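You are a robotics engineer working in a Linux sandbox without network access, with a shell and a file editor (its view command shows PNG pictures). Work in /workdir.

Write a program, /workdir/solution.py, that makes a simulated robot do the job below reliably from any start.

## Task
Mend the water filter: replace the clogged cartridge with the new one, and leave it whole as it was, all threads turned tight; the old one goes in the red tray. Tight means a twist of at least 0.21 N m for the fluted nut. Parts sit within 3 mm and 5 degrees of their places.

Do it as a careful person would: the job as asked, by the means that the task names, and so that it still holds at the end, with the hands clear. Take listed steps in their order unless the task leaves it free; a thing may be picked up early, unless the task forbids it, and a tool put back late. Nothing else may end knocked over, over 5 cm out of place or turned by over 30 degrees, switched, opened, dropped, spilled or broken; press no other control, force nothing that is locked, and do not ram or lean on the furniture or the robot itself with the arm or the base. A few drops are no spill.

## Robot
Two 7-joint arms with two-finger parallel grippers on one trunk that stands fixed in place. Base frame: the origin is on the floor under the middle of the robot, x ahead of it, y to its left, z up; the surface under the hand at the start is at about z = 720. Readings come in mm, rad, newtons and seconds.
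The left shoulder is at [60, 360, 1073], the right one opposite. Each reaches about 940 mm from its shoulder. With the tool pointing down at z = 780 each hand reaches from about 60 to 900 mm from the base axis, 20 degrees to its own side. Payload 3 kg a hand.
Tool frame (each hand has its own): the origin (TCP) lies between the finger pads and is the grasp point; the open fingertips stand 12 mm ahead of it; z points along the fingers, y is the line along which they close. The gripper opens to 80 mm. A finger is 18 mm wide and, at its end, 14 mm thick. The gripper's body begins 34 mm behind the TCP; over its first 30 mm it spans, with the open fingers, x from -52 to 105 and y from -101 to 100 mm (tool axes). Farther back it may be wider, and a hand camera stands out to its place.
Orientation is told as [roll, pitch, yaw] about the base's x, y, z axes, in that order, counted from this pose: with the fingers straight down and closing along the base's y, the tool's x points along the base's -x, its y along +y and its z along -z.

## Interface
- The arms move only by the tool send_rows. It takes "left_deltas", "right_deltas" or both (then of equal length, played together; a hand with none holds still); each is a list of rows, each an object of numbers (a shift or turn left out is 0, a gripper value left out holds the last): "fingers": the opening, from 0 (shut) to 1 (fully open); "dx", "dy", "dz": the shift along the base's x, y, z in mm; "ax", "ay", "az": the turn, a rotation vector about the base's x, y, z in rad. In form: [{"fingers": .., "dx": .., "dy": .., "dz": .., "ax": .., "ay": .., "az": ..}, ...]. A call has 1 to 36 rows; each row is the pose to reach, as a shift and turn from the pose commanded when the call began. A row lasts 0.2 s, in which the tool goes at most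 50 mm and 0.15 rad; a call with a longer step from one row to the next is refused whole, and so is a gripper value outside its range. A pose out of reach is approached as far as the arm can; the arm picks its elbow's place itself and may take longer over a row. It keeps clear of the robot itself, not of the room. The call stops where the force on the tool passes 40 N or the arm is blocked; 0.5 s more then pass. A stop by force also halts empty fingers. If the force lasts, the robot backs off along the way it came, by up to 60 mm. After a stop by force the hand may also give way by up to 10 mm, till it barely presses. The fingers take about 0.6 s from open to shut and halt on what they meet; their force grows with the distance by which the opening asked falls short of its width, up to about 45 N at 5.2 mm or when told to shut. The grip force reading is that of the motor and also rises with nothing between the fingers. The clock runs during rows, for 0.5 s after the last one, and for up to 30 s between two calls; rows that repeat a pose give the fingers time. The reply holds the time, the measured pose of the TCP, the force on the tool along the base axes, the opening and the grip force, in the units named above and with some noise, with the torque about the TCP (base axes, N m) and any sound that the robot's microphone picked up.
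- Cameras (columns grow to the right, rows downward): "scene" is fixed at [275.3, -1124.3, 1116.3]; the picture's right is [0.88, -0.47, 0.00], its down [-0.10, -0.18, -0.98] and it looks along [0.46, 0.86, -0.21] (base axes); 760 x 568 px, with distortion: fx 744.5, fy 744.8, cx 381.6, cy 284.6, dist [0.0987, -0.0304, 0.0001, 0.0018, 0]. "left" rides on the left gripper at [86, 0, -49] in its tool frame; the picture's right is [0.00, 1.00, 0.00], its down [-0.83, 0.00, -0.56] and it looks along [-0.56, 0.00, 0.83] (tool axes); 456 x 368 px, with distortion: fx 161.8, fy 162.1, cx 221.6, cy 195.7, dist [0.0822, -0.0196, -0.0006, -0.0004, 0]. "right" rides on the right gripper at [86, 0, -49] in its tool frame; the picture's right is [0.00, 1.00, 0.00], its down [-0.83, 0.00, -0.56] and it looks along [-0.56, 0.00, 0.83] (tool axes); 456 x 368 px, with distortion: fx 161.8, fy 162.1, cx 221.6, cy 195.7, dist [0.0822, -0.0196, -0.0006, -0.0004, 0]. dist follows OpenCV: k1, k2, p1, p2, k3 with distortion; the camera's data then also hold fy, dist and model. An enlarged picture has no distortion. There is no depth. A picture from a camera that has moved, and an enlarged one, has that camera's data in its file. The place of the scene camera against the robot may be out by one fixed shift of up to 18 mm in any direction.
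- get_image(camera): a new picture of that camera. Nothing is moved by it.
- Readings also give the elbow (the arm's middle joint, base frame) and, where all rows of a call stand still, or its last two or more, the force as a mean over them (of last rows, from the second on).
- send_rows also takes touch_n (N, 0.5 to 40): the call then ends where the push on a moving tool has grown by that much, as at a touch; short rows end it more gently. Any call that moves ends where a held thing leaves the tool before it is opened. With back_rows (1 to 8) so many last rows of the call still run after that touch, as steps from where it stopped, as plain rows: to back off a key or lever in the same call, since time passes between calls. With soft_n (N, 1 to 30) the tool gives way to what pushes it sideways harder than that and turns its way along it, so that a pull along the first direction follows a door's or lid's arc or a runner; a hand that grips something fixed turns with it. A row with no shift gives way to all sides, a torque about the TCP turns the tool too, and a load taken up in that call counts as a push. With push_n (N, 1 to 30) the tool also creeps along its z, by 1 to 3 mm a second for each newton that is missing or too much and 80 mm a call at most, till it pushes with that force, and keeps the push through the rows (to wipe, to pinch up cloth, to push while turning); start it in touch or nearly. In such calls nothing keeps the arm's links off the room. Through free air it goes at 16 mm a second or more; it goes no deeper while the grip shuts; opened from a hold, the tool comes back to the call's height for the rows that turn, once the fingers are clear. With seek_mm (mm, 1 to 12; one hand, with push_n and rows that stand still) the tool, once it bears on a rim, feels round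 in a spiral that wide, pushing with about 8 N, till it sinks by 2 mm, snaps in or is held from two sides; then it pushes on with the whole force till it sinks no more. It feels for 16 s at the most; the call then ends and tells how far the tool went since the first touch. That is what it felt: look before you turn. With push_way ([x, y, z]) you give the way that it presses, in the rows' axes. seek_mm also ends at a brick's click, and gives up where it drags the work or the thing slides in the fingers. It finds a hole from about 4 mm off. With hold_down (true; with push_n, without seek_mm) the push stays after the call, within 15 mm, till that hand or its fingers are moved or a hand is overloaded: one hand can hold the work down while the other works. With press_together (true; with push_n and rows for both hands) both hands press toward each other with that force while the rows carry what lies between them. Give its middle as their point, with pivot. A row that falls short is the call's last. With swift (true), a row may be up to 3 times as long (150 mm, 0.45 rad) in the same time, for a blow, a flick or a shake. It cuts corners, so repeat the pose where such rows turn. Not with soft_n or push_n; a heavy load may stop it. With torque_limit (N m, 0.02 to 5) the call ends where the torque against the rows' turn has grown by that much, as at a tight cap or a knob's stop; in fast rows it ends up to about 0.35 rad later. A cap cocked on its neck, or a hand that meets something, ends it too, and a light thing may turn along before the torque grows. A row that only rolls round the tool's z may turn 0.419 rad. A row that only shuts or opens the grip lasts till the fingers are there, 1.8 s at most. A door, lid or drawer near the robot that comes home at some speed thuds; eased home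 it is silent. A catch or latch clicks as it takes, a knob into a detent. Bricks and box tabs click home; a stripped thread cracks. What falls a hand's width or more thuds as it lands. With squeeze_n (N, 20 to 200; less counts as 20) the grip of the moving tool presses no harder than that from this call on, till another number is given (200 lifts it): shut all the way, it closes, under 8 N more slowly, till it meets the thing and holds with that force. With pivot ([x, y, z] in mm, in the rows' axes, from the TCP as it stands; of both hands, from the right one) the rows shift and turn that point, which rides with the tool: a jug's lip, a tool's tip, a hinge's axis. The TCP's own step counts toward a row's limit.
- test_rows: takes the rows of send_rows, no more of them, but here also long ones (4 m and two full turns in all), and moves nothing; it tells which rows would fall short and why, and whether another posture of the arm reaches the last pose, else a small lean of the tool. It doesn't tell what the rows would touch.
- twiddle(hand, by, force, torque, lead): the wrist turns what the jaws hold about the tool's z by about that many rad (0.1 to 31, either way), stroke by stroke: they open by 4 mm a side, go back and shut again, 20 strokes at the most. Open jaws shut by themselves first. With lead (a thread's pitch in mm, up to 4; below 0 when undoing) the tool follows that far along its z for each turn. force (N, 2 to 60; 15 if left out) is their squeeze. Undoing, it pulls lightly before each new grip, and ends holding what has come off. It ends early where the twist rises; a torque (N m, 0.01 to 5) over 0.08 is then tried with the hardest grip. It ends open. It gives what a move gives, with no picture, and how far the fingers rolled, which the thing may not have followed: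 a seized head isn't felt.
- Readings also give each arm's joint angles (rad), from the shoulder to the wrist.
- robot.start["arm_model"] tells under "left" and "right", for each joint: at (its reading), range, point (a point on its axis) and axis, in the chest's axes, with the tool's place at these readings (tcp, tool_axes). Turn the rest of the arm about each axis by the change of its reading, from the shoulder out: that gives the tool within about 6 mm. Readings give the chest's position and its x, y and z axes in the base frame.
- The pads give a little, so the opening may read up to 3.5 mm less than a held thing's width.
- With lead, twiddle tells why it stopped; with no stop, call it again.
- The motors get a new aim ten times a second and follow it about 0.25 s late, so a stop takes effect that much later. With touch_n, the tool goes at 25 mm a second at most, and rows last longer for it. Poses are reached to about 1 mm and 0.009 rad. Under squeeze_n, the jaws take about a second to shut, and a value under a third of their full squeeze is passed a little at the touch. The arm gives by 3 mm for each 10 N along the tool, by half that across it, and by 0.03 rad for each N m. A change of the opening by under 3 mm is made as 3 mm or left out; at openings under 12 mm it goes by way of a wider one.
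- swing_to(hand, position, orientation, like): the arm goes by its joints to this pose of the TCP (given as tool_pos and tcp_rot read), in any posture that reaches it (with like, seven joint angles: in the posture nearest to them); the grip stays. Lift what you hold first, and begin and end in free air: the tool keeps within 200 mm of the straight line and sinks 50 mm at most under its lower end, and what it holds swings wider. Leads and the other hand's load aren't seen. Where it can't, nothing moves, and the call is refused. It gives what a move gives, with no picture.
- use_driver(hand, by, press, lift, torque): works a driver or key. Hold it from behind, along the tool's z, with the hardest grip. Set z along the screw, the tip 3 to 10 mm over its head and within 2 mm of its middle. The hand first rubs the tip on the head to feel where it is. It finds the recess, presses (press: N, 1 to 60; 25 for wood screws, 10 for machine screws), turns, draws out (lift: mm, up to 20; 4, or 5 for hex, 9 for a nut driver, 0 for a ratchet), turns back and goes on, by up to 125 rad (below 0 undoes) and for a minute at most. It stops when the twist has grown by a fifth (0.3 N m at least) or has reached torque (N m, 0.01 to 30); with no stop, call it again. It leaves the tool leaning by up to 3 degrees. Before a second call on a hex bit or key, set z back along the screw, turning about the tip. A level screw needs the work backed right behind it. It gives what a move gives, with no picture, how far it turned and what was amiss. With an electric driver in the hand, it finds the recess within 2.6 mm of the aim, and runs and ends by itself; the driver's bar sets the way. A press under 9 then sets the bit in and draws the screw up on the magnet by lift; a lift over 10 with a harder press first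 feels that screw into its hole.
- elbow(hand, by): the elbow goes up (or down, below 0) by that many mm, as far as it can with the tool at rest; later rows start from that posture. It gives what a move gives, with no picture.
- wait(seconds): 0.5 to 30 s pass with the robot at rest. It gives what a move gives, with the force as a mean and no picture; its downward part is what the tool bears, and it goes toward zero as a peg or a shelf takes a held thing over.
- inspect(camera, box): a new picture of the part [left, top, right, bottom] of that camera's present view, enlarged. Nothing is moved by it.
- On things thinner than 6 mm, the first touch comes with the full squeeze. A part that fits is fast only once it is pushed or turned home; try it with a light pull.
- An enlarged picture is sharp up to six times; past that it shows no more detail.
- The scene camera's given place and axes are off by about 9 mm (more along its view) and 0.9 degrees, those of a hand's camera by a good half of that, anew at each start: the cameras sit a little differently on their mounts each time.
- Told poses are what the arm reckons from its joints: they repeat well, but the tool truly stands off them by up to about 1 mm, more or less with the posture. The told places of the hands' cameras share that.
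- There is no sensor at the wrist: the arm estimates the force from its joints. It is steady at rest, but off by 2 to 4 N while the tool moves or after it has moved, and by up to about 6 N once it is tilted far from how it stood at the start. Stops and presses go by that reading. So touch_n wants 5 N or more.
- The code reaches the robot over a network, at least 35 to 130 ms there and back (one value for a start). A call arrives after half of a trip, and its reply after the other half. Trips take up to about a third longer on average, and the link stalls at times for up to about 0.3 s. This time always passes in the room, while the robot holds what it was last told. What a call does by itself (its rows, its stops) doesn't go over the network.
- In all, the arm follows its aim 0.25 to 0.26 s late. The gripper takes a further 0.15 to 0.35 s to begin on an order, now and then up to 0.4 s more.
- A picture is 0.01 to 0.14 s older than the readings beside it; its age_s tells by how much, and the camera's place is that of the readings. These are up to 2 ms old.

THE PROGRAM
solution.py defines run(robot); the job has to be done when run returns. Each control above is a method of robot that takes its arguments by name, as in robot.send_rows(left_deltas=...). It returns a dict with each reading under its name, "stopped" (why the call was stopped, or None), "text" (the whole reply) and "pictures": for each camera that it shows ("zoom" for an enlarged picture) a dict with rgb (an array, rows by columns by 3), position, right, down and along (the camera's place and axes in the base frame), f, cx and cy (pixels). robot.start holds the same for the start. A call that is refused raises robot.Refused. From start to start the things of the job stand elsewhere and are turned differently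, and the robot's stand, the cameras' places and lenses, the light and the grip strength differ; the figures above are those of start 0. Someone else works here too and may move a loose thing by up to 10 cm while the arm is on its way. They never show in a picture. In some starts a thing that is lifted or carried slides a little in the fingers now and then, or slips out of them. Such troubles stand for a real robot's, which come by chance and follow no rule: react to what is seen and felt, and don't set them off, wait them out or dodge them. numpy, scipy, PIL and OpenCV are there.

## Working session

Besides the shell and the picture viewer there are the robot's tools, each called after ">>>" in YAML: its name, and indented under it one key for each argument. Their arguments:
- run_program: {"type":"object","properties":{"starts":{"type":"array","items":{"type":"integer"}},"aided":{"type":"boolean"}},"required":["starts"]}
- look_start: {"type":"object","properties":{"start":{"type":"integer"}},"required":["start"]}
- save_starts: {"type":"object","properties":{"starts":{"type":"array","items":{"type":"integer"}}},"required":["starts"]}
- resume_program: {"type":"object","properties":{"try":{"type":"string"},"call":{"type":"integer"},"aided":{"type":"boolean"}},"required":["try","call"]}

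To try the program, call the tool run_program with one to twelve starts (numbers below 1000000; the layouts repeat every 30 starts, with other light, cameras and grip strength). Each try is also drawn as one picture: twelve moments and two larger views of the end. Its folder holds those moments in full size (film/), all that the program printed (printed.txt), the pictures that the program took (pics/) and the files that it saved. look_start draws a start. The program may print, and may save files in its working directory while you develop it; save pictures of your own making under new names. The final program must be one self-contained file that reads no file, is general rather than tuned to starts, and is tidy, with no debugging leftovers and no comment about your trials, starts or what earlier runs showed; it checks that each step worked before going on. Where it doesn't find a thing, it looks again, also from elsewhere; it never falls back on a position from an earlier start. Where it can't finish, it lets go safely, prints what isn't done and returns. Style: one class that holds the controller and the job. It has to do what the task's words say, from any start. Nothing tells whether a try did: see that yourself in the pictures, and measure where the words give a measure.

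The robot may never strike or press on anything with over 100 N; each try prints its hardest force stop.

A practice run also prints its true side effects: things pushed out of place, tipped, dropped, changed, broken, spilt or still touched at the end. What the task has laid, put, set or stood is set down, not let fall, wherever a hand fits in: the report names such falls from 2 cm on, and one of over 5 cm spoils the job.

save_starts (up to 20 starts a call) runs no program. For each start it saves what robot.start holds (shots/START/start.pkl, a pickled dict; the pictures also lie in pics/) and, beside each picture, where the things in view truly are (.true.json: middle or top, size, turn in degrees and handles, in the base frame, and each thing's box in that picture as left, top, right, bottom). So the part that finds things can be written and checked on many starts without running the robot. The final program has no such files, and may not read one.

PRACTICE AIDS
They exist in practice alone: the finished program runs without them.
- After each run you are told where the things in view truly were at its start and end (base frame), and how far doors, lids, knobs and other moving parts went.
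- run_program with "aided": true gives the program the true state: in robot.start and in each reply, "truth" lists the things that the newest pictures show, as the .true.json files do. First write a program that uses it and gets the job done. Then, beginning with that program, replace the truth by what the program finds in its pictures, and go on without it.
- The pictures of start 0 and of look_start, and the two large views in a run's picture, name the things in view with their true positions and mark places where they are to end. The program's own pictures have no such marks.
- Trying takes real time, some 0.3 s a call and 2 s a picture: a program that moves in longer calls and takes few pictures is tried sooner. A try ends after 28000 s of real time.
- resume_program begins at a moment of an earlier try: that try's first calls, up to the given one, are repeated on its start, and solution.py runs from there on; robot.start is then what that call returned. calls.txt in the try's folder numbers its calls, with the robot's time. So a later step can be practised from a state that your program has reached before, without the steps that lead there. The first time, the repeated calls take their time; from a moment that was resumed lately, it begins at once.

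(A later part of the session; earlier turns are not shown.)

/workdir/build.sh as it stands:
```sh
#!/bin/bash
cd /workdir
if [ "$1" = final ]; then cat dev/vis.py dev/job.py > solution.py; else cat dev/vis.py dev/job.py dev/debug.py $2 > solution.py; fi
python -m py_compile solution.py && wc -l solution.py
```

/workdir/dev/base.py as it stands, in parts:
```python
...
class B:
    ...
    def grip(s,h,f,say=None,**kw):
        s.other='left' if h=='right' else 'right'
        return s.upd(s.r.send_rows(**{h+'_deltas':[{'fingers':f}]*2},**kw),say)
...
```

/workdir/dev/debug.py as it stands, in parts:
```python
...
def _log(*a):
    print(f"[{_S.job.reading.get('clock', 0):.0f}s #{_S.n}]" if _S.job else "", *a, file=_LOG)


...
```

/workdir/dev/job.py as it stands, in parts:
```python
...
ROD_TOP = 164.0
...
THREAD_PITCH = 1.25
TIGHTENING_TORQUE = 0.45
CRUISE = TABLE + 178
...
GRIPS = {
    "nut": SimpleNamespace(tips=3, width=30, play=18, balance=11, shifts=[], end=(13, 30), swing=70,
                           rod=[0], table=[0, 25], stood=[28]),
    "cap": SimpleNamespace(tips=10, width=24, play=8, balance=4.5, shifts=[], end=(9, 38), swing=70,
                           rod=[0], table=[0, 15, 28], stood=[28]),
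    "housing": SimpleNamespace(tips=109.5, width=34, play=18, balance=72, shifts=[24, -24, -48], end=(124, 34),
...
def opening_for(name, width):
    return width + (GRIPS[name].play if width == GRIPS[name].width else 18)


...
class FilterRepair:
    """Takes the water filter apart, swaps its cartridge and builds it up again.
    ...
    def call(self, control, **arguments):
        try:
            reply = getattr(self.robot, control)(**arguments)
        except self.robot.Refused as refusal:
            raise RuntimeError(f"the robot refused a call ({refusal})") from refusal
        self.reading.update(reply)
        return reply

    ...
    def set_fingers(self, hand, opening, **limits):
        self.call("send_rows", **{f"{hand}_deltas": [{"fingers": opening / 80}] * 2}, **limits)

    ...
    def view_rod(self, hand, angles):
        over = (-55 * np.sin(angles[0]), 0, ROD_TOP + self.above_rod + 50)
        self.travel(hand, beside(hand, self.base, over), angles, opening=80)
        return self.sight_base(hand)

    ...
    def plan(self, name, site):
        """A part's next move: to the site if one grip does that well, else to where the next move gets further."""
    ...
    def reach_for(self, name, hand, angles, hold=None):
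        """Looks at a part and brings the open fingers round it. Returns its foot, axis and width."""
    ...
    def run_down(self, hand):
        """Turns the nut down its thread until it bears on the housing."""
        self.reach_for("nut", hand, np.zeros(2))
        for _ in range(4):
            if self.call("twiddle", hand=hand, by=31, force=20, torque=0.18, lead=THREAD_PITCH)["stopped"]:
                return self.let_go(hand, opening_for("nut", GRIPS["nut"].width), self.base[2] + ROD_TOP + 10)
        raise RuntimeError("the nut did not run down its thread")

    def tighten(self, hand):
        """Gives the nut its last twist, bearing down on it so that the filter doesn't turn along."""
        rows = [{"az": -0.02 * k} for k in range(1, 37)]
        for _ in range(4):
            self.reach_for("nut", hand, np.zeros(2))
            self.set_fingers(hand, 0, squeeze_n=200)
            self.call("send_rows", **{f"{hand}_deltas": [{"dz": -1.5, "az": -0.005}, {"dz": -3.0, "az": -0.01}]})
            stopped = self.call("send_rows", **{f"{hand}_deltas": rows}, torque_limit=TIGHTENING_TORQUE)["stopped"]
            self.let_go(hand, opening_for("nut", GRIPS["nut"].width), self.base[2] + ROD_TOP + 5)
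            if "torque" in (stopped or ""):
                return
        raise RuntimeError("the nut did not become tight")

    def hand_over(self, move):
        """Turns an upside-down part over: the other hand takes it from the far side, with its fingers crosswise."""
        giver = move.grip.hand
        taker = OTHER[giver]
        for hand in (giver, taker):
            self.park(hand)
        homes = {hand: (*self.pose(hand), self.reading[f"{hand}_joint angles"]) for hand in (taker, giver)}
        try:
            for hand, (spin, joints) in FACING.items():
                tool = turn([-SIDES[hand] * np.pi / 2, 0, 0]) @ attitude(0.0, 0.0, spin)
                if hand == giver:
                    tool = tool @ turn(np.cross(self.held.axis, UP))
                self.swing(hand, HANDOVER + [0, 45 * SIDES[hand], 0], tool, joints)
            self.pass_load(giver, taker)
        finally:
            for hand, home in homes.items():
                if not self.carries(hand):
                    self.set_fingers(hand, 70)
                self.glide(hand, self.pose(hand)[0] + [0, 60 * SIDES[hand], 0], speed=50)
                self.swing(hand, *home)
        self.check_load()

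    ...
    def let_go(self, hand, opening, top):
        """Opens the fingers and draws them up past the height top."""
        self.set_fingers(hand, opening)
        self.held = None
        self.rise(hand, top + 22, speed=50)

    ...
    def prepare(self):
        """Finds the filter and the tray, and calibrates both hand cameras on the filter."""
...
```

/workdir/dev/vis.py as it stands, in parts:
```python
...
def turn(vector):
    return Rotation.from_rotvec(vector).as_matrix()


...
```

>>> run_program:
  starts: [0,1,8,14]
  aided: true

```text
start 0: the program ran to its end; ended at 356 s after 303 calls; force stops 0; side effects: none; picture: runs/028_start0/film.png
truly, at the start (base frame, mm): water filter base middle [756.0, 48.0, 802.0], turned -88.0 degrees; new cartridge middle [869.0, 198.0, 762.0], turned 126.0 degrees; sealing cap middle [742.0, 68.0, 840.0], turned -88.0 degrees; clear filter housing middle [742.0, 68.0, 810.0], turned -88.0 degrees; fluted nut middle [742.0, 68.0, 880.0], turned -88.0 degrees; clogged cartridge middle [742.0, 68.0, 790.0], turned -88.0 degrees; scrap top [787.0, -285.0, 724.0], turned -63.0 degrees; red tray middle [787.0, -285.0, 735.0], turned -63.0 degrees
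truly, at the end (base frame, mm): water filter base middle [755.0, 48.0, 802.0], turned -89.0 degrees; new cartridge middle [869.0, 198.0, 762.0], turned 126.0 degrees; sealing cap middle [742.0, 68.0, 840.0], turned -89.0 degrees; clear filter housing middle [742.0, 68.0, 810.0], turned -89.0 degrees; fluted nut middle [742.0, 68.0, 880.0], turned -120.0 degrees; clogged cartridge middle [742.0, 68.0, 790.0], turned -89.0 degrees; scrap top [787.0, -285.0, 724.0], turned -63.0 degrees; red tray middle [787.0, -285.0, 735.0], turned -63.0 degrees

start 1: the program ran to its end; ended at 362 s after 309 calls; force stops 0; side effects: none; picture: runs/028_start1/film.png
truly, at the start (base frame, mm): water filter base middle [737.0, 3.0, 802.0], turned -61.0 degrees; new cartridge middle [909.0, 130.0, 762.0], turned -104.0 degrees; sealing cap middle [715.0, 14.0, 840.0], turned -61.0 degrees; clear filter housing middle [715.0, 14.0, 810.0], turned -61.0 degrees; fluted nut middle [715.0, 14.0, 880.0], turned -61.0 degrees; clogged cartridge middle [715.0, 14.0, 790.0], turned -61.0 degrees; scrap top [838.0, -334.0, 724.0], turned -63.0 degrees
truly, at the end (base frame, mm): water filter base middle [736.0, 1.0, 802.0], turned -62.0 degrees; new cartridge middle [909.0, 130.0, 762.0], turned -104.0 degrees; sealing cap middle [715.0, 13.0, 840.0], turned -62.0 degrees; clear filter housing middle [715.0, 13.0, 810.0], turned -62.0 degrees; fluted nut middle [715.0, 13.0, 880.0], turned -98.0 degrees; clogged cartridge middle [715.0, 13.0, 790.0], turned -62.0 degrees; scrap top [838.0, -334.0, 724.0], turned -63.0 degrees; red tray middle [838.0, -334.0, 735.0], turned -63.0 degrees; leaflet middle [1108.0, -188.0, 853.0], turned -94.0 degrees

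start 8: the program ran to its end; ended at 365 s after 308 calls; force stops 0; side effects: none; picture: runs/028_start8/film.png
truly, at the start (base frame, mm): water filter base middle [797.0, -57.0, 802.0], turned -65.0 degrees; new cartridge middle [643.0, 1.0, 762.0], turned 7.0 degrees; sealing cap middle [776.0, -44.0, 840.0], turned -65.0 degrees; clear filter housing middle [776.0, -44.0, 810.0], turned -65.0 degrees; fluted nut middle [776.0, -44.0, 880.0], turned -65.0 degrees; clogged cartridge middle [776.0, -44.0, 790.0], turned -65.0 degrees; scrap top [763.0, -513.0, 724.0], turned -126.0 degrees
truly, at the end (base frame, mm): water filter base middle [797.0, -57.0, 802.0], turned -65.0 degrees; new cartridge middle [643.0, 1.0, 762.0], turned 7.0 degrees; sealing cap middle [776.0, -44.0, 840.0], turned -65.0 degrees; clear filter housing middle [776.0, -44.0, 810.0], turned -65.0 degrees; fluted nut middle [776.0, -44.0, 880.0], turned -96.0 degrees; clogged cartridge middle [776.0, -44.0, 790.0], turned -65.0 degrees; scrap top [763.0, -513.0, 724.0], turned -126.0 degrees

start 14: the program ran to its end; ended at 376 s after 306 calls; force stops 0; side effects: none; picture: runs/028_start14/film.png
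truly, at the start (base frame, mm): water filter base middle [795.0, 66.0, 802.0], turned -97.0 degrees; new cartridge middle [663.0, 290.0, 762.0], turned 77.0 degrees; sealing cap middle [785.0, 88.0, 840.0], turned -97.0 degrees; clear filter housing middle [785.0, 88.0, 810.0], turned -97.0 degrees; fluted nut middle [785.0, 88.0, 880.0], turned -97.0 degrees; clogged cartridge middle [785.0, 88.0, 790.0], turned -97.0 degrees; scrap top [784.0, -360.0, 724.0], turned -78.0 degrees
truly, at the end (base frame, mm): water filter base middle [795.0, 67.0, 802.0], turned -98.0 degrees; new cartridge middle [663.0, 290.0, 762.0], turned 77.0 degrees; sealing cap middle [785.0, 89.0, 840.0], turned -98.0 degrees; clear filter housing middle [785.0, 89.0, 810.0], turned -98.0 degrees; fluted nut middle [785.0, 89.0, 880.0], turned -133.0 degrees; clogged cartridge middle [785.0, 89.0, 790.0], turned -98.0 degrees; scrap top [784.0, -360.0, 724.0], turned -78.0 degrees; leaflet middle [1115.0, -123.0, 853.0], turned -69.0 degrees; red tray middle [784.0, -360.0, 735.0], turned -78.0 degrees
```

```bash
cd /workdir; cp dev/solution_026.py solution.py; for s in 0 1; do echo == $s; grep "PROBE\|twiddle\|!!\|Error" runs/028_start$s/log.txt | sed 's/^\[[^]]*\] //; s/PROBE //' | cut -c1-220; done
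```

```text
== 0
left [-88.0, -88.0] [{'name': 'fluted nut', 'centre': [742.0, 68.0, 880.0], 'size': [30.0, 30.0, 17.0], 'yaw': -88.0, 'tilt': 0, 'foot_top_z': [872.0, 889.0]}]
   twiddle {'hand': 'left', 'by': -4, 'force': 25, 'torque': 1.0, 'lead': -1.25} STOP None pos [742.1, 67.4, 887.3] F [0.4, -0.9, -0.2] T [0.06, 0.15, -0.03] gap 43.5 ['fingers rolled: -3.997', 'strokes: 3']
undone -134.0
   twiddle {'hand': 'left', 'by': 31, 'force': 20, 'torque': 0.18, 'lead': 1.25} STOP the twist at the wrist rose to the torque asked for pos [742.0, 67.3, 886.4] F [0.1, -1.9, -0.6] T [0.11, 0.0, -0.15] gap 43.5 ['finge
run down -2.0
idle [0.0, -0.04, -0.07, -0.09, -0.08, 0.05, 0.04, -0.06, 0.04, -0.05, -0.15, -0.05] mean -0.04 sd 0.06
shut -2.0 29.0 45.1 [-2.4, 0.6, 5.3]
turn hand -6 nut -6 twist 0.37 lag 0.012 [0.22, 0.45, 0.43, 0.22] 29.0
turn hand -13 nut -6 twist 0.21 lag 0.008 [0.23, 0.22, 0.06, 0.17] 28.8
turn hand -21 nut -6 twist -0.04 lag 0.001 [0.03, -0.06, -0.2, -0.07] 28.0
turn hand -27 nut -6 twist 0.04 lag 0.013 [-0.3, -0.27, 0.1, 0.48] 27.2
turn hand -33 nut -11 twist 0.37 lag 0.019 [0.46, 0.14, 0.45, 0.28] 27.2
turn hand -40 nut -17 twist 0.57 lag 0.020 [0.5, 0.37, 0.45, 0.81] 27.2
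end -17.0 base 0.0
idle [0.13, -0.06, -0.06, -0.05, -0.11, 0.06, 0.0, -0.04, -0.16, 0.03, 0.03, 0.0] mean -0.02 sd 0.07
shut -16.0 27.8 44.9 [-1.9, 0.1, 2.5]
turn hand -6 nut -20 twist 0.73 lag 0.010 [0.75, 0.85, 0.71, 0.54] 28.2
turn hand -13 nut -21 twist 0.48 lag 0.006 [0.62, 0.54, 0.39, 0.29] 28.8
turn hand -20 nut -21 twist 0.39 lag 0.003 [0.52, 0.47, 0.29, 0.22] 29.0
turn hand -28 nut -21 twist 0.22 lag -0.002 [0.34, 0.06, 0.31, 0.08] 29.0
turn hand -35 nut -21 twist 0.13 lag -0.013 [-0.07, 0.23, 0.2, 0.08] 28.5
turn hand -42 nut -21 twist -0.10 lag -0.018 [-0.26, -0.07, -0.09, -0.04] 27.2
end -21.0 base -1.0
   twiddle {'hand': 'left', 'by': -4, 'force': 25, 'torque': 1.0, 'lead': -1.25} STOP None pos [742.1, 67.7, 887.0] F [-0.4, -2.5, -0.1] T [0.27, 0.05, -0.06] gap 45.5 ['fingers rolled: -3.997', 'strokes: 3']
undone -20.0
   twiddle {'hand': 'left', 'by': 31, 'force': 20, 'torque': 0.18, 'lead': 1.25} STOP the twist at the wrist rose to the torque asked for pos [741.4, 67.8, 886.2] F [-0.5, -0.5, 0.2] T [-0.03, -0.01, -0.07] gap 45.5 ['fi
run down -20.0
idle [-0.08, -0.05, 0.06, 0.02, -0.04, -0.1, 0.03, -0.15, -0.17, 0.04, -0.05, -0.09] mean -0.05 sd 0.07
shut -20.0 27.2 45.0 [-4.0, 0.1, 6.0]
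turn hand -6 nut -25 twist 0.74 lag 0.020 [0.6, 0.6, 0.78, 0.77] 27.2
turn hand -13 nut -27 twist 0.62 lag 0.018 [0.6, 0.62, 0.46, 0.62] 28.2
turn hand -20 nut -27 twist 0.51 lag 0.017 [0.52, 0.41, 0.36, 0.55] 28.8
turn hand -27 nut -28 twist 0.50 lag 0.003 [0.6, 0.38, 0.4, 0.42] 29.0
turn hand -34 nut -28 twist 0.23 lag 0.002 [0.29, 0.14, 0.12, 0.18] 29.0
turn hand -41 nut -28 twist 0.11 lag -0.001 [0.04, 0.07, 0.09, 0.03] 28.5
end -28.0 base -1.0
idle [0.01, -0.11, -0.06, -0.14, -0.05, -0.1, 0.04, -0.04, 0.02, -0.01, -0.09, 0.02] mean -0.04 sd 0.06
shut -28.0 27.8 44.6 [-2.6, 0.7, 5.1]
turn hand -6 nut -28 twist 0.14 lag 0.019 [-0.22, -0.08, 0.14, 0.55] 27.2
turn hand -12 nut -29 twist 0.75 lag 0.027 [0.81, 0.72, 0.77, 0.53] 27.8
turn hand -19 nut -30 twist 0.56 lag 0.023 [0.65, 0.47, 0.41, 0.56] 28.5
turn hand -27 nut -31 twist 0.42 lag 0.014 [0.39, 0.4, 0.25, 0.48] 29.0
turn hand -34 nut -31 twist 0.26 lag 0.010 [0.18, 0.23, 0.21, 0.25] 29.0
turn hand -41 nut -31 twist 0.20 lag 0.006 [0.19, 0.3, 0.11, 0.04] 28.8
end -31.0 base -1.0
== 1
right [-61.0, -61.0] [{'name': 'fluted nut', 'centre': [715.0, 14.0, 880.0], 'size': [30.0, 30.0, 17.0], 'yaw': -61.0, 'tilt': 0, 'foot_top_z': [872.0, 889.0]}]
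   twiddle {'hand': 'right', 'by': -4, 'force': 25, 'torque': 1.0, 'lead': -1.25} STOP None pos [716.0, 12.7, 887.8] F [0.0, -1.1, 0.2] T [0.16, 0.06, -0.04] gap 45.5 ['fingers rolled: -3.997', 'strokes: 3']
undone -131.0
   twiddle {'hand': 'right', 'by': 31, 'force': 20, 'torque': 0.18, 'lead': 1.25} STOP the twist at the wrist rose to the torque asked for pos [716.0, 13.3, 885.9] F [0.2, 1.6, -1.5] T [-0.18, 0.07, 0.07] gap 45.2 ['fing
run down 7.0
idle [0.05, 0.09, 0.01, 0.1, 0.06, 0.05, 0.09, 0.1, 0.14, 0.0, 0.03, 0.16] mean 0.07 sd 0.05
shut 6.0 27.7 40.7 [1.0, 2.6, 3.3]
turn hand -7 nut -1 twist 0.20 lag 0.006 [0.3, 0.17, 0.24, 0.39] 27.4
turn hand -13 nut -8 twist 0.31 lag 0.011 [0.28, 0.25, 0.51, 0.5] 27.4
turn hand -20 nut -14 twist 0.48 lag 0.016 [0.42, 0.53, 0.61, 0.67] 27.4
turn hand -27 nut -20 twist 0.60 lag 0.017 [0.57, 0.64, 0.79, 0.7] 27.7
turn hand -33 nut -25 twist 0.68 lag 0.024 [0.75, 0.67, 0.73, 0.87] 27.7
turn hand -40 nut -26 twist 0.66 lag 0.020 [0.63, 0.7, 0.79, 0.81] 28.4
end -26.0 base -1.0
idle [0.01, 0.08, 0.05, 0.11, 0.12, 0.02, 0.14, 0.18, -0.05, -0.09, 0.0, -0.04] mean 0.04 sd 0.08
shut -26.0 29.0 41.6 [-2.5, -2.9, 5.4]
turn hand -6 nut -27 twist 0.52 lag 0.014 [0.55, 0.56, 0.59, 0.56] 29.0
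turn hand -13 nut -27 twist 0.44 lag 0.010 [0.53, 0.53, 0.44, 0.44] 29.0
turn hand -20 nut -28 twist 0.21 lag 0.006 [0.35, 0.32, 0.06, 0.27] 28.4
turn hand -28 nut -27 twist 0.18 lag -0.001 [0.3, 0.24, 0.21, 0.13] 27.4
turn hand -33 nut -28 twist 0.44 lag 0.026 [-0.07, 0.47, 0.74, 0.8] 27.4
turn hand -40 nut -31 twist 0.80 lag 0.026 [0.79, 0.96, 0.87, 0.75] 27.7
end -31.0 base -1.0
   twiddle {'hand': 'right', 'by': -4, 'force': 25, 'torque': 1.0, 'lead': -1.25} STOP None pos [716.0, 13.0, 886.6] F [1.3, -0.2, 0.2] T [0.05, 0.16, 0.12] gap 44.9 ['fingers rolled: -3.997', 'strokes: 3']
undone -30.0
   twiddle {'hand': 'right', 'by': 31, 'force': 20, 'torque': 0.18, 'lead': 1.25} STOP the twist at the wrist rose to the torque asked for pos [714.1, 12.0, 886.6] F [0.7, -0.6, 1.4] T [0.04, 0.21, 0.09] gap 44.6 ['finge
run down -30.0
idle [0.23, 0.14, 0.09, 0.26, 0.05, 0.12, 0.05, 0.14, 0.11, 0.27, 0.13, 0.08] mean 0.14 sd 0.07
shut -30.0 28.7 41.1 [2.5, 3.6, 3.9]
turn hand -6 nut -31 twist 0.49 lag 0.008 [0.66, 0.85, 0.52, 0.5] 29.0
turn hand -13 nut -32 twist 0.46 lag 0.008 [0.54, 0.62, 0.67, 0.56] 29.0
turn hand -21 nut -32 twist 0.34 lag 0.002 [0.6, 0.52, 0.49, 0.3] 29.0
turn hand -27 nut -32 twist 0.13 lag 0.001 [0.35, 0.28, 0.27, 0.17] 28.1
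turn hand -34 nut -32 twist 0.18 lag 0.007 [0.34, 0.1, 0.26, 0.56] 27.4
turn hand -40 nut -34 twist 0.60 lag 0.020 [0.75, 0.79, 0.57, 0.86] 27.4
end -33.0 base -1.0
idle [0.04, 0.04, 0.13, 0.0, 0.14, 0.15, 0.11, 0.23, 0.02, 0.03, 0.03, 0.12] mean 0.09 sd 0.07
shut -33.0 28.1 41.0 [-1.2, -1.0, 5.3]
turn hand -6 nut -34 twist 0.66 lag 0.016 [0.59, 0.81, 0.75, 0.83] 28.7
turn hand -13 nut -35 twist 0.58 lag 0.016 [0.58, 0.73, 0.73, 0.63] 29.0
turn hand -20 nut -35 twist 0.38 lag 0.011 [0.39, 0.48, 0.65, 0.36] 29.0
turn hand -27 nut -35 twist 0.33 lag 0.006 [0.45, 0.44, 0.39, 0.37] 28.7
turn hand -35 nut -35 twist 0.08 lag -0.007 [0.25, 0.16, 0.17, 0.09] 27.7
turn hand -40 nut -36 twist 0.23 lag 0.020 [0.02, 0.03, 0.54, 0.68] 27.4
end -36.0 base -1.0
```

```bash
cd /workdir/dev; python - <<'EOF'
s=open('job.py').read()
a=s[s.index('    def tighten(self, hand):'):s.index('    def hand_over(self, move):')]
b='''    def nudge_round(self, hand):
        """Turns the hand a little way clockwise. Returns the torque against that turn."""
        return self.call("send_rows", **{f"{hand}_deltas": [{"az": -0.025}]})[f"{hand}_ft_torque"][2]

    def twist_home(self, hand):
        """Grips the nut and turns it, bearing down so that the filter doesn't turn along. Returns whether it is tight.
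        One torque reading is rough, so the twist is the mean of several, less that of the open hand."""
        idle = np.mean([self.nudge_round(hand) for _ in range(10)])
        self.set_fingers(hand, 0, squeeze_n=200)
        self.call("send_rows", **{f"{hand}_deltas": [{"dz": -1.5}, {"dz": -3.0}]})
        twists = []
        for _ in range(56):
            twists.append(self.nudge_round(hand) - idle)
            if len(twists) >= 5 and np.mean(twists[-5:]) >= TIGHTENING_TORQUE:
                return True
        return False

    def tighten(self, hand):
        for _ in range(3):
            self.reach_for("nut", hand, np.zeros(2))
            tight = self.twist_home(hand)
            self.let_go(hand, opening_for("nut", GRIPS["nut"].width), self.base[2] + ROD_TOP + 5)
            if tight:
                return
        raise RuntimeError("the nut did not become tight")

'''
s=s.replace(a,b).replace('TIGHTENING_TORQUE = 0.45','TIGHTENING_TORQUE = 0.42')
open('job.py','w').write(s)
EOF
cat > /tmp/probe.py <<'EOF'


def _yaw(self, hand):
    r = self.robot.inspect(camera=hand, box=[150, 150, 300, 280])
    t = {t["name"]: t for t in r["truth"] if "yaw" in t}
    return [t.get(n, {}).get("yaw", np.nan) for n in ("fluted nut", "water filter base")]


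_nudge = FilterRepair.nudge_round
_seen = []


def _nudged(self, hand):
    _seen.append(_nudge(self, hand))
    return _seen[-1]


def _probe(self):
    self.prepare()
    hand = self.plan("nut", "table").grip.hand
    self.view_rod(hand, np.zeros(2))
    y0 = _yaw(self, hand)
    rel = lambda: (lambda y: (y[0] - y0[0] - y[1] + y0[1] + 180) % 360 - 180)(_yaw(self, hand))
    for cycle in range(4):
        self.reach_for("nut", hand, np.zeros(2))
        self.call("twiddle", hand=hand, by=-3 - 0.3 * cycle, force=25, torque=1.0, lead=-THREAD_PITCH)
        self.let_go(hand, 48, self.base[2] + ROD_TOP + 10)
        a = rel()
        self.run_down(hand)
        b = rel()
        _seen.clear()
        self.tighten(hand)
        _log("PROBE", hand, "undone", a, "run down", b, "end", rel(), "steps", len(_seen) - 10, f"idle {np.mean(_seen[:10]):.2f}", _seen[-5:], "base", _yaw(self, hand)[1] - y0[1])


FilterRepair.mend, FilterRepair.nudge_round = _probe, _nudged
EOF
cd ..; awk 'length>120' dev/job.py; ./build.sh x /tmp/probe.py
```

```text
1695 solution.py
```

>>> run_program:
  starts: [2,3,5,9,11,13,19,24]
  aided: true

```text
start 2: the program ran to its end; ended at 479 s after 293 calls; force stops 0; side effects: none; picture: runs/029_start2/film.png
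truly, at the start (base frame, mm): water filter base middle [690.0, 226.0, 802.0], turned -147.0 degrees; new cartridge middle [885.0, 171.0, 762.0], turned -115.0 degrees; sealing cap middle [700.0, 248.0, 840.0], turned -147.0 degrees; clear filter housing middle [700.0, 248.0, 810.0], turned -147.0 degrees; fluted nut middle [700.0, 248.0, 880.0], turned -147.0 degrees; clogged cartridge middle [700.0, 248.0, 790.0], turned -147.0 degrees; scrap top [833.0, -208.0, 724.0], turned -117.0 degrees
truly, at the end (base frame, mm): water filter base middle [690.0, 226.0, 802.0], turned -147.0 degrees; new cartridge middle [885.0, 171.0, 762.0], turned -115.0 degrees; sealing cap middle [700.0, 247.0, 840.0], turned -147.0 degrees; clear filter housing middle [700.0, 248.0, 810.0], turned -147.0 degrees; fluted nut middle [700.0, 248.0, 880.0], turned -162.0 degrees; clogged cartridge middle [700.0, 248.0, 790.0], turned -147.0 degrees; scrap top [833.0, -208.0, 724.0], turned -117.0 degrees

start 3: the program ran to its end; ended at 439 s after 267 calls; force stops 0; side effects: none; picture: runs/029_start3/film.png
truly, at the start (base frame, mm): water filter base middle [776.0, -49.0, 802.0], turned -55.0 degrees; new cartridge middle [762.0, 216.0, 762.0], turned 99.0 degrees; sealing cap middle [754.0, -40.0, 840.0], turned -55.0 degrees; clear filter housing middle [754.0, -40.0, 810.0], turned -55.0 degrees; fluted nut middle [754.0, -40.0, 880.0], turned -55.0 degrees; clogged cartridge middle [754.0, -40.0, 790.0], turned -55.0 degrees; scrap top [707.0, -292.0, 724.0], turned -61.0 degrees; red tray middle [707.0, -292.0, 735.0], turned -61.0 degrees
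truly, at the end (base frame, mm): water filter base middle [776.0, -49.0, 802.0], turned -55.0 degrees; new cartridge middle [762.0, 216.0, 762.0], turned 99.0 degrees; sealing cap middle [754.0, -40.0, 840.0], turned -55.0 degrees; clear filter housing middle [754.0, -40.0, 810.0], turned -55.0 degrees; fluted nut middle [754.0, -40.0, 880.0], turned -68.0 degrees; clogged cartridge middle [754.0, -40.0, 790.0], turned -55.0 degrees; scrap top [707.0, -292.0, 724.0], turned -61.0 degrees; red tray middle [707.0, -292.0, 735.0], turned -61.0 degrees; leaflet middle [1060.0, -134.0, 853.0], turned -81.0 degrees

start 5: the program ran to its end; ended at 437 s after 265 calls; force stops 0; side effects: none; picture: runs/029_start5/film.png
truly, at the start (base frame, mm): water filter base middle [741.0, 154.0, 802.0], turned -106.0 degrees; new cartridge middle [927.0, 265.0, 762.0], turned 29.0 degrees; sealing cap middle [734.0, 177.0, 840.0], turned -106.0 degrees; clear filter housing middle [734.0, 177.0, 810.0], turned -106.0 degrees; fluted nut middle [734.0, 177.0, 880.0], turned -106.0 degrees; clogged cartridge middle [734.0, 177.0, 790.0], turned -106.0 degrees; scrap top [790.0, -169.0, 724.0], turned -77.0 degrees
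truly, at the end (base frame, mm): water filter base middle [741.0, 154.0, 802.0], turned -105.0 degrees; new cartridge middle [927.0, 265.0, 762.0], turned 29.0 degrees; sealing cap middle [734.0, 177.0, 840.0], turned -105.0 degrees; clear filter housing middle [734.0, 177.0, 810.0], turned -105.0 degrees; fluted nut middle [734.0, 177.0, 880.0], turned -115.0 degrees; clogged cartridge middle [734.0, 177.0, 790.0], turned -105.0 degrees; scrap top [790.0, -169.0, 724.0], turned -77.0 degrees; leaflet middle [1023.0, -29.0, 853.0], turned -105.0 degrees; red tray middle [790.0, -169.0, 735.0], turned -77.0 degrees

start 9: the program ran to its end; ended at 428 s after 260 calls; force stops 0; side effects: none; picture: runs/029_start9/film.png
truly, at the start (base frame, mm): water filter base middle [816.0, 94.0, 802.0], turned -97.0 degrees; new cartridge middle [600.0, 198.0, 762.0], turned -101.0 degrees; sealing cap middle [805.0, 116.0, 840.0], turned -97.0 degrees; clear filter housing middle [805.0, 116.0, 810.0], turned -97.0 degrees; fluted nut middle [805.0, 116.0, 880.0], turned -97.0 degrees; clogged cartridge middle [805.0, 116.0, 790.0], turned -97.0 degrees; scrap top [763.0, -204.0, 724.0], turned -111.0 degrees; red tray middle [763.0, -204.0, 735.0], turned -111.0 degrees
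truly, at the end (base frame, mm): water filter base middle [816.0, 94.0, 802.0], turned -97.0 degrees; new cartridge middle [600.0, 198.0, 762.0], turned -101.0 degrees; sealing cap middle [806.0, 116.0, 840.0], turned -97.0 degrees; clear filter housing middle [806.0, 116.0, 810.0], turned -97.0 degrees; fluted nut middle [805.0, 116.0, 880.0], turned -107.0 degrees; clogged cartridge middle [805.0, 116.0, 790.0], turned -97.0 degrees; scrap top [763.0, -204.0, 724.0], turned -111.0 degrees; red tray middle [763.0, -204.0, 735.0], turned -111.0 degrees; leaflet middle [1050.0, -239.0, 853.0], turned -86.0 degrees

start 11: the program ran to its end; ended at 425 s after 280 calls; force stops 0; side effects: none; picture: runs/029_start11/film.png
truly, at the start (base frame, mm): water filter base middle [787.0, -25.0, 802.0], turned -43.0 degrees; new cartridge middle [730.0, 259.0, 762.0], turned 77.0 degrees; sealing cap middle [764.0, -20.0, 840.0], turned -43.0 degrees; clear filter housing middle [764.0, -20.0, 810.0], turned -43.0 degrees; fluted nut middle [764.0, -20.0, 880.0], turned -43.0 degrees; clogged cartridge middle [764.0, -20.0, 790.0], turned -43.0 degrees; scrap top [794.0, -267.0, 724.0], turned -54.0 degrees
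truly, at the end (base frame, mm): water filter base middle [787.0, -25.0, 802.0], turned -43.0 degrees; new cartridge middle [730.0, 259.0, 762.0], turned 77.0 degrees; sealing cap middle [764.0, -21.0, 840.0], turned -43.0 degrees; clear filter housing middle [764.0, -21.0, 810.0], turned -43.0 degrees; fluted nut middle [764.0, -21.0, 880.0], turned -54.0 degrees; clogged cartridge middle [764.0, -21.0, 790.0], turned -43.0 degrees; scrap top [794.0, -267.0, 724.0], turned -54.0 degrees; red tray middle [794.0, -267.0, 735.0], turned -54.0 degrees; leaflet middle [1127.0, -137.0, 853.0], turned -107.0 degrees

start 13: the program ran to its end; ended at 416 s after 266 calls; force stops 0; side effects: none; picture: runs/029_start13/film.png
truly, at the start (base frame, mm): water filter base middle [805.0, -16.0, 802.0], turned -38.0 degrees; new cartridge middle [721.0, 289.0, 762.0], turned -176.0 degrees; sealing cap middle [781.0, -14.0, 840.0], turned -38.0 degrees; clear filter housing middle [781.0, -14.0, 810.0], turned -38.0 degrees; fluted nut middle [781.0, -14.0, 880.0], turned -38.0 degrees; clogged cartridge middle [781.0, -14.0, 790.0], turned -38.0 degrees; scrap top [865.0, -314.0, 724.0], turned -114.0 degrees
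truly, at the end (base frame, mm): water filter base middle [805.0, -16.0, 802.0], turned -36.0 degrees; new cartridge middle [721.0, 289.0, 762.0], turned -176.0 degrees; sealing cap middle [781.0, -15.0, 840.0], turned -36.0 degrees; clear filter housing middle [781.0, -15.0, 810.0], turned -36.0 degrees; fluted nut middle [781.0, -15.0, 880.0], turned -60.0 degrees; clogged cartridge middle [781.0, -15.0, 790.0], turned -36.0 degrees; scrap top [865.0, -314.0, 724.0], turned -114.0 degrees; red tray middle [865.0, -314.0, 735.0], turned -114.0 degrees; leaflet middle [1117.0, -190.0, 853.0], turned -80.0 degrees

start 19: the program ran to its end; ended at 507 s after 322 calls; force stops 0; side effects: none; picture: runs/029_start19/film.png
truly, at the start (base frame, mm): water filter base middle [803.0, 74.0, 802.0], turned -34.0 degrees; new cartridge middle [744.0, 272.0, 762.0], turned 27.0 degrees; sealing cap middle [779.0, 74.0, 840.0], turned -34.0 degrees; clear filter housing middle [779.0, 74.0, 810.0], turned -34.0 degrees; fluted nut middle [779.0, 74.0, 880.0], turned -34.0 degrees; clogged cartridge middle [779.0, 74.0, 790.0], turned -34.0 degrees; scrap top [741.0, -222.0, 724.0], turned -82.0 degrees; red tray middle [741.0, -222.0, 735.0], turned -82.0 degrees
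truly, at the end (base frame, mm): water filter base middle [803.0, 75.0, 802.0], turned -33.0 degrees; new cartridge middle [744.0, 272.0, 762.0], turned 27.0 degrees; sealing cap middle [778.0, 75.0, 840.0], turned -33.0 degrees; clear filter housing middle [779.0, 75.0, 810.0], turned -33.0 degrees; fluted nut middle [779.0, 75.0, 880.0], turned -49.0 degrees; clogged cartridge middle [779.0, 75.0, 790.0], turned -33.0 degrees; scrap top [741.0, -222.0, 724.0], turned -82.0 degrees; red tray middle [741.0, -222.0, 735.0], turned -82.0 degrees

start 24: the program ran to its end; ended at 431 s after 259 calls; force stops 0; side effects: none; picture: runs/029_start24/film.png
truly, at the start (base frame, mm): water filter base middle [760.0, 18.0, 802.0], turned -53.0 degrees; new cartridge middle [875.0, 215.0, 762.0], turned 45.0 degrees; sealing cap middle [738.0, 26.0, 840.0], turned -53.0 degrees; clear filter housing middle [738.0, 26.0, 810.0], turned -53.0 degrees; fluted nut middle [738.0, 26.0, 880.0], turned -53.0 degrees; clogged cartridge middle [738.0, 26.0, 790.0], turned -53.0 degrees; scrap top [789.0, -298.0, 724.0], turned -77.0 degrees; red tray middle [789.0, -298.0, 735.0], turned -77.0 degrees
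truly, at the end (base frame, mm): water filter base middle [760.0, 18.0, 802.0], turned -53.0 degrees; new cartridge middle [875.0, 215.0, 762.0], turned 45.0 degrees; sealing cap middle [738.0, 26.0, 840.0], turned -53.0 degrees; clear filter housing middle [738.0, 26.0, 810.0], turned -53.0 degrees; fluted nut middle [738.0, 26.0, 880.0], turned -63.0 degrees; clogged cartridge middle [738.0, 26.0, 790.0], turned -53.0 degrees; scrap top [789.0, -298.0, 724.0], turned -77.0 degrees; red tray middle [789.0, -298.0, 735.0], turned -77.0 degrees
```

```bash
cd /workdir; cp dev/solution_026.py solution.py; grep -H "PROBE\|!!\|Error\|crack" runs/029_start*/log.txt | sed 's/runs.029_//; s/.log.txt:\[[^]]*\] / /; s/PROBE //' | cut -c1-220
```

```text
start11 right undone 172.0 run down -2.0 end -18.0 steps 37 idle 0.10 [0.33, 0.6, 0.65, 0.69, 0.66] base -1.0
start11 right undone 7.0 run down -6.0 end -13.0 steps 5 idle -0.01 [0.48, 0.43, 0.61, 0.62, 0.71] base 0.0
start11 right undone 162.0 run down -4.0 end -17.0 steps 14 idle 0.05 [0.42, 0.49, 0.47, 0.45, 0.52] base 0.0
start11 right undone 1.0 run down -5.0 end -11.0 steps 5 idle 0.10 [0.48, 0.45, 0.61, 0.55, 0.6] base 0.0
start13 right undone 168.0 run down -2.0 end -15.0 steps 31 idle 0.02 [0.38, 0.46, 0.53, 0.43, 0.57] base 0.0
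start13 right undone -14.0 run down -14.0 end -19.0 steps 5 idle 0.10 [0.47, 0.64, 0.67, 0.58, 0.6] base 1.0
start13 right undone -19.0 run down -19.0 end -23.0 steps 5 idle 0.02 [0.54, 0.54, 0.73, 0.91, 0.72] base 1.0
start13 right undone -23.0 run down -23.0 end -24.0 steps 5 idle 0.06 [0.24, 0.34, 0.64, 0.84, 0.88] base 2.0
start19 left undone 162.0 run down -3.0 end -15.0 steps 26 idle 0.05 [0.48, 0.41, 0.59, 0.46, 0.52] base 0.0
start19 left undone 176.0 run down -6.0 end -17.0 steps 29 idle 0.07 [0.36, 0.32, 0.48, 0.56, 0.79] base -1.0
start19 left undone 13.0 run down -2.0 end -16.0 steps 27 idle 0.05 [0.32, 0.43, 0.54, 0.43, 0.75] base 0.0
start19 left undone 73.0 run down 0.0 end -16.0 steps 26 idle 0.03 [0.37, 0.41, 0.53, 0.48, 0.65] base 1.0
start2 left undone 168.0 run down -2.0 end -14.0 steps 18 idle 0.04 [0.36, 0.5, 0.37, 0.55, 0.66] base 0.0
start2 left undone 168.0 run down -8.0 end -13.0 steps 17 idle -0.03 [0.37, 0.38, 0.41, 0.54, 0.49] base 0.0
start2 left undone -175.0 run down 5.0 end -16.0 steps 20 idle 0.05 [0.46, 0.35, 0.56, 0.5, 0.66] base 0.0
start2 left undone -160.0 run down 5.0 end -15.0 steps 19 idle 0.04 [0.31, 0.44, 0.47, 0.62, 0.58] base 0.0
start24 left undone 174.0 run down 0.0 end -14.0 steps 14 idle -0.00 [0.43, 0.4, 0.49, 0.38, 0.48] base 0.0
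start24 left undone 55.0 run down 3.0 end -9.0 steps 9 idle -0.09 [0.28, 0.21, 0.43, 0.48, 0.48] base 0.0
start24 left undone 164.0 run down -2.0 end -13.0 steps 9 idle 0.02 [0.37, 0.59, 0.41, 0.42, 0.63] base 0.0
start24 left undone 91.0 run down 4.0 end -10.0 steps 11 idle -0.03 [0.42, 0.27, 0.34, 0.52, 0.59] base 0.0
start3 right undone 173.0 run down 4.0 end -13.0 steps 13 idle -0.03 [0.34, 0.26, 0.34, 0.53, 0.5] base 0.0
start3 right undone 110.0 run down -7.0 end -11.0 steps 7 idle 0.09 [0.39, 0.5, 0.56, 0.51, 0.57] base 0.0
start3 right undone 172.0 run down 7.0 end -11.0 steps 13 idle -0.04 [0.42, 0.15, 0.45, 0.39, 0.53] base 0.0
start3 right undone -170.0 run down 0.0 end -13.0 steps 10 idle -0.07 [0.17, 0.33, 0.41, 0.4, 0.48] base 0.0
start5 left undone 171.0 run down -4.0 end -19.0 steps 21 idle 0.14 [0.48, 0.59, 0.71, 0.62, 0.81] base 0.0
start5 left undone -18.0 run down -18.0 end -18.0 steps 5 idle -0.00 [0.47, 0.54, 0.48, 0.23, 0.43] base 1.0
start5 left undone -178.0 run down 1.0 end -7.0 steps 11 idle 0.06 [0.53, 0.52, 0.52, 0.4, 0.6] base 1.0
start5 left undone -159.0 run down -2.0 end -10.0 steps 13 idle 0.06 [0.5, 0.29, 0.61, 0.43, 0.61] base 1.0
start9 left undone 173.0 run down 5.0 end -13.0 steps 14 idle -0.08 [0.33, 0.2, 0.49, 0.3, 0.41] base 0.0
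start9 left undone 109.0 run down -6.0 end -12.0 steps 7 idle -0.09 [0.3, 0.4, 0.34, 0.31, 0.42] base 0.0
start9 left undone 126.0 run down 5.0 end -12.0 steps 13 idle 0.02 [0.44, 0.35, 0.44, 0.52, 0.51] base 0.0
start9 left undone 141.0 run down 4.0 end -10.0 steps 10 idle -0.06 [0.29, 0.25, 0.44, 0.46, 0.5] base 0.0
```

```bash
cd /workdir/dev; grep -c "PROBE text" ../runs/028_start*/log.txt; python - <<'EOF'
s=open('job.py').read()
def rep(a,b):
    global s
    assert s.count(a)==1,a
    s=s.replace(a,b)
rep('''TIGHTENING_TORQUE = 0.42
''','''# The nut is tightened in small steps to twice the twist asked for (N m). The pads may slide from flute to flute,
# so a stroke is longer than that.
TIGHTENING_TORQUE, TWIST_STEP, TWIST_STROKE = 0.42, 0.025, 1.4
''')
rep('''[{"az": -0.025}]''','''[{"az": -TWIST_STEP}]''')
rep('''        for _ in range(56):
''','''        while len(twists) * TWIST_STEP < TWIST_STROKE:
''')
rep('''# The nut is tightened in small steps to twice the twist asked for (N m). The pads may slide from flute to flute,
# so a stroke is longer than that.
''','''# The nut is turned in small steps up to twice the twist asked for (N m). A stroke spans more than one flute,
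# since the pads may slide over one before they bite.
''')
open('job.py','w').write(s)
EOF
cd ..; ./build.sh final; cp solution.py dev/solution_030.py; diff dev/solution_026.py solution.py; awk 'length>120' solution.py | wc -l; grep -n "truth\|open(\|pickle\|_log" solution.py
```

```text
../runs/028_start0/log.txt:0
../runs/028_start1/log.txt:0
../runs/028_start14/log.txt:0
../runs/028_start8/log.txt:0
1532 solution.py
475c475,477
< TIGHTENING_TORQUE = 0.45
---
> # The nut is turned in small steps up to twice the twist asked for (N m). A stroke spans more than one flute,
> # since the pads may slide over one before they bite.
> TIGHTENING_TORQUE, TWIST_STEP, TWIST_STROKE = 0.42, 0.025, 1.4
1278a1281,1297
>     def nudge_round(self, hand):
>         """Turns the hand a little way clockwise. Returns the torque against that turn."""
>         return self.call("send_rows", **{f"{hand}_deltas": [{"az": -TWIST_STEP}]})[f"{hand}_ft_torque"][2]
> 
>     def twist_home(self, hand):
>         """Grips the nut and turns it, bearing down so that the filter doesn't turn along. Returns whether it is tight.
>         One torque reading is rough, so the twist is the mean of several, less that of the open hand."""
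>         idle = np.mean([self.nudge_round(hand) for _ in range(10)])
>         self.set_fingers(hand, 0, squeeze_n=200)
>         self.call("send_rows", **{f"{hand}_deltas": [{"dz": -1.5}, {"dz": -3.0}]})
>         twists = []
>         while len(twists) * TWIST_STEP < TWIST_STROKE:
>             twists.append(self.nudge_round(hand) - idle)
>             if len(twists) >= 5 and np.mean(twists[-5:]) >= TIGHTENING_TORQUE:
>                 return True
>         return False
> 
1280,1282c1299
<         """Gives the nut its last twist, bearing down on it so that the filter doesn't turn along."""
<         rows = [{"az": -0.02 * k} for k in range(1, 37)]
<         for _ in range(4):
---
>         for _ in range(3):
1284,1286c1301
<             self.set_fingers(hand, 0, squeeze_n=200)
<             self.call("send_rows", **{f"{hand}_deltas": [{"dz": -1.5, "az": -0.005}, {"dz": -3.0, "az": -0.01}]})
<             stopped = self.call("send_rows", **{f"{hand}_deltas": rows}, torque_limit=TIGHTENING_TORQUE)["stopped"]
---
>             tight = self.twist_home(hand)
1288c1303
<             if "torque" in (stopped or ""):
---
>             if tight:
0
```

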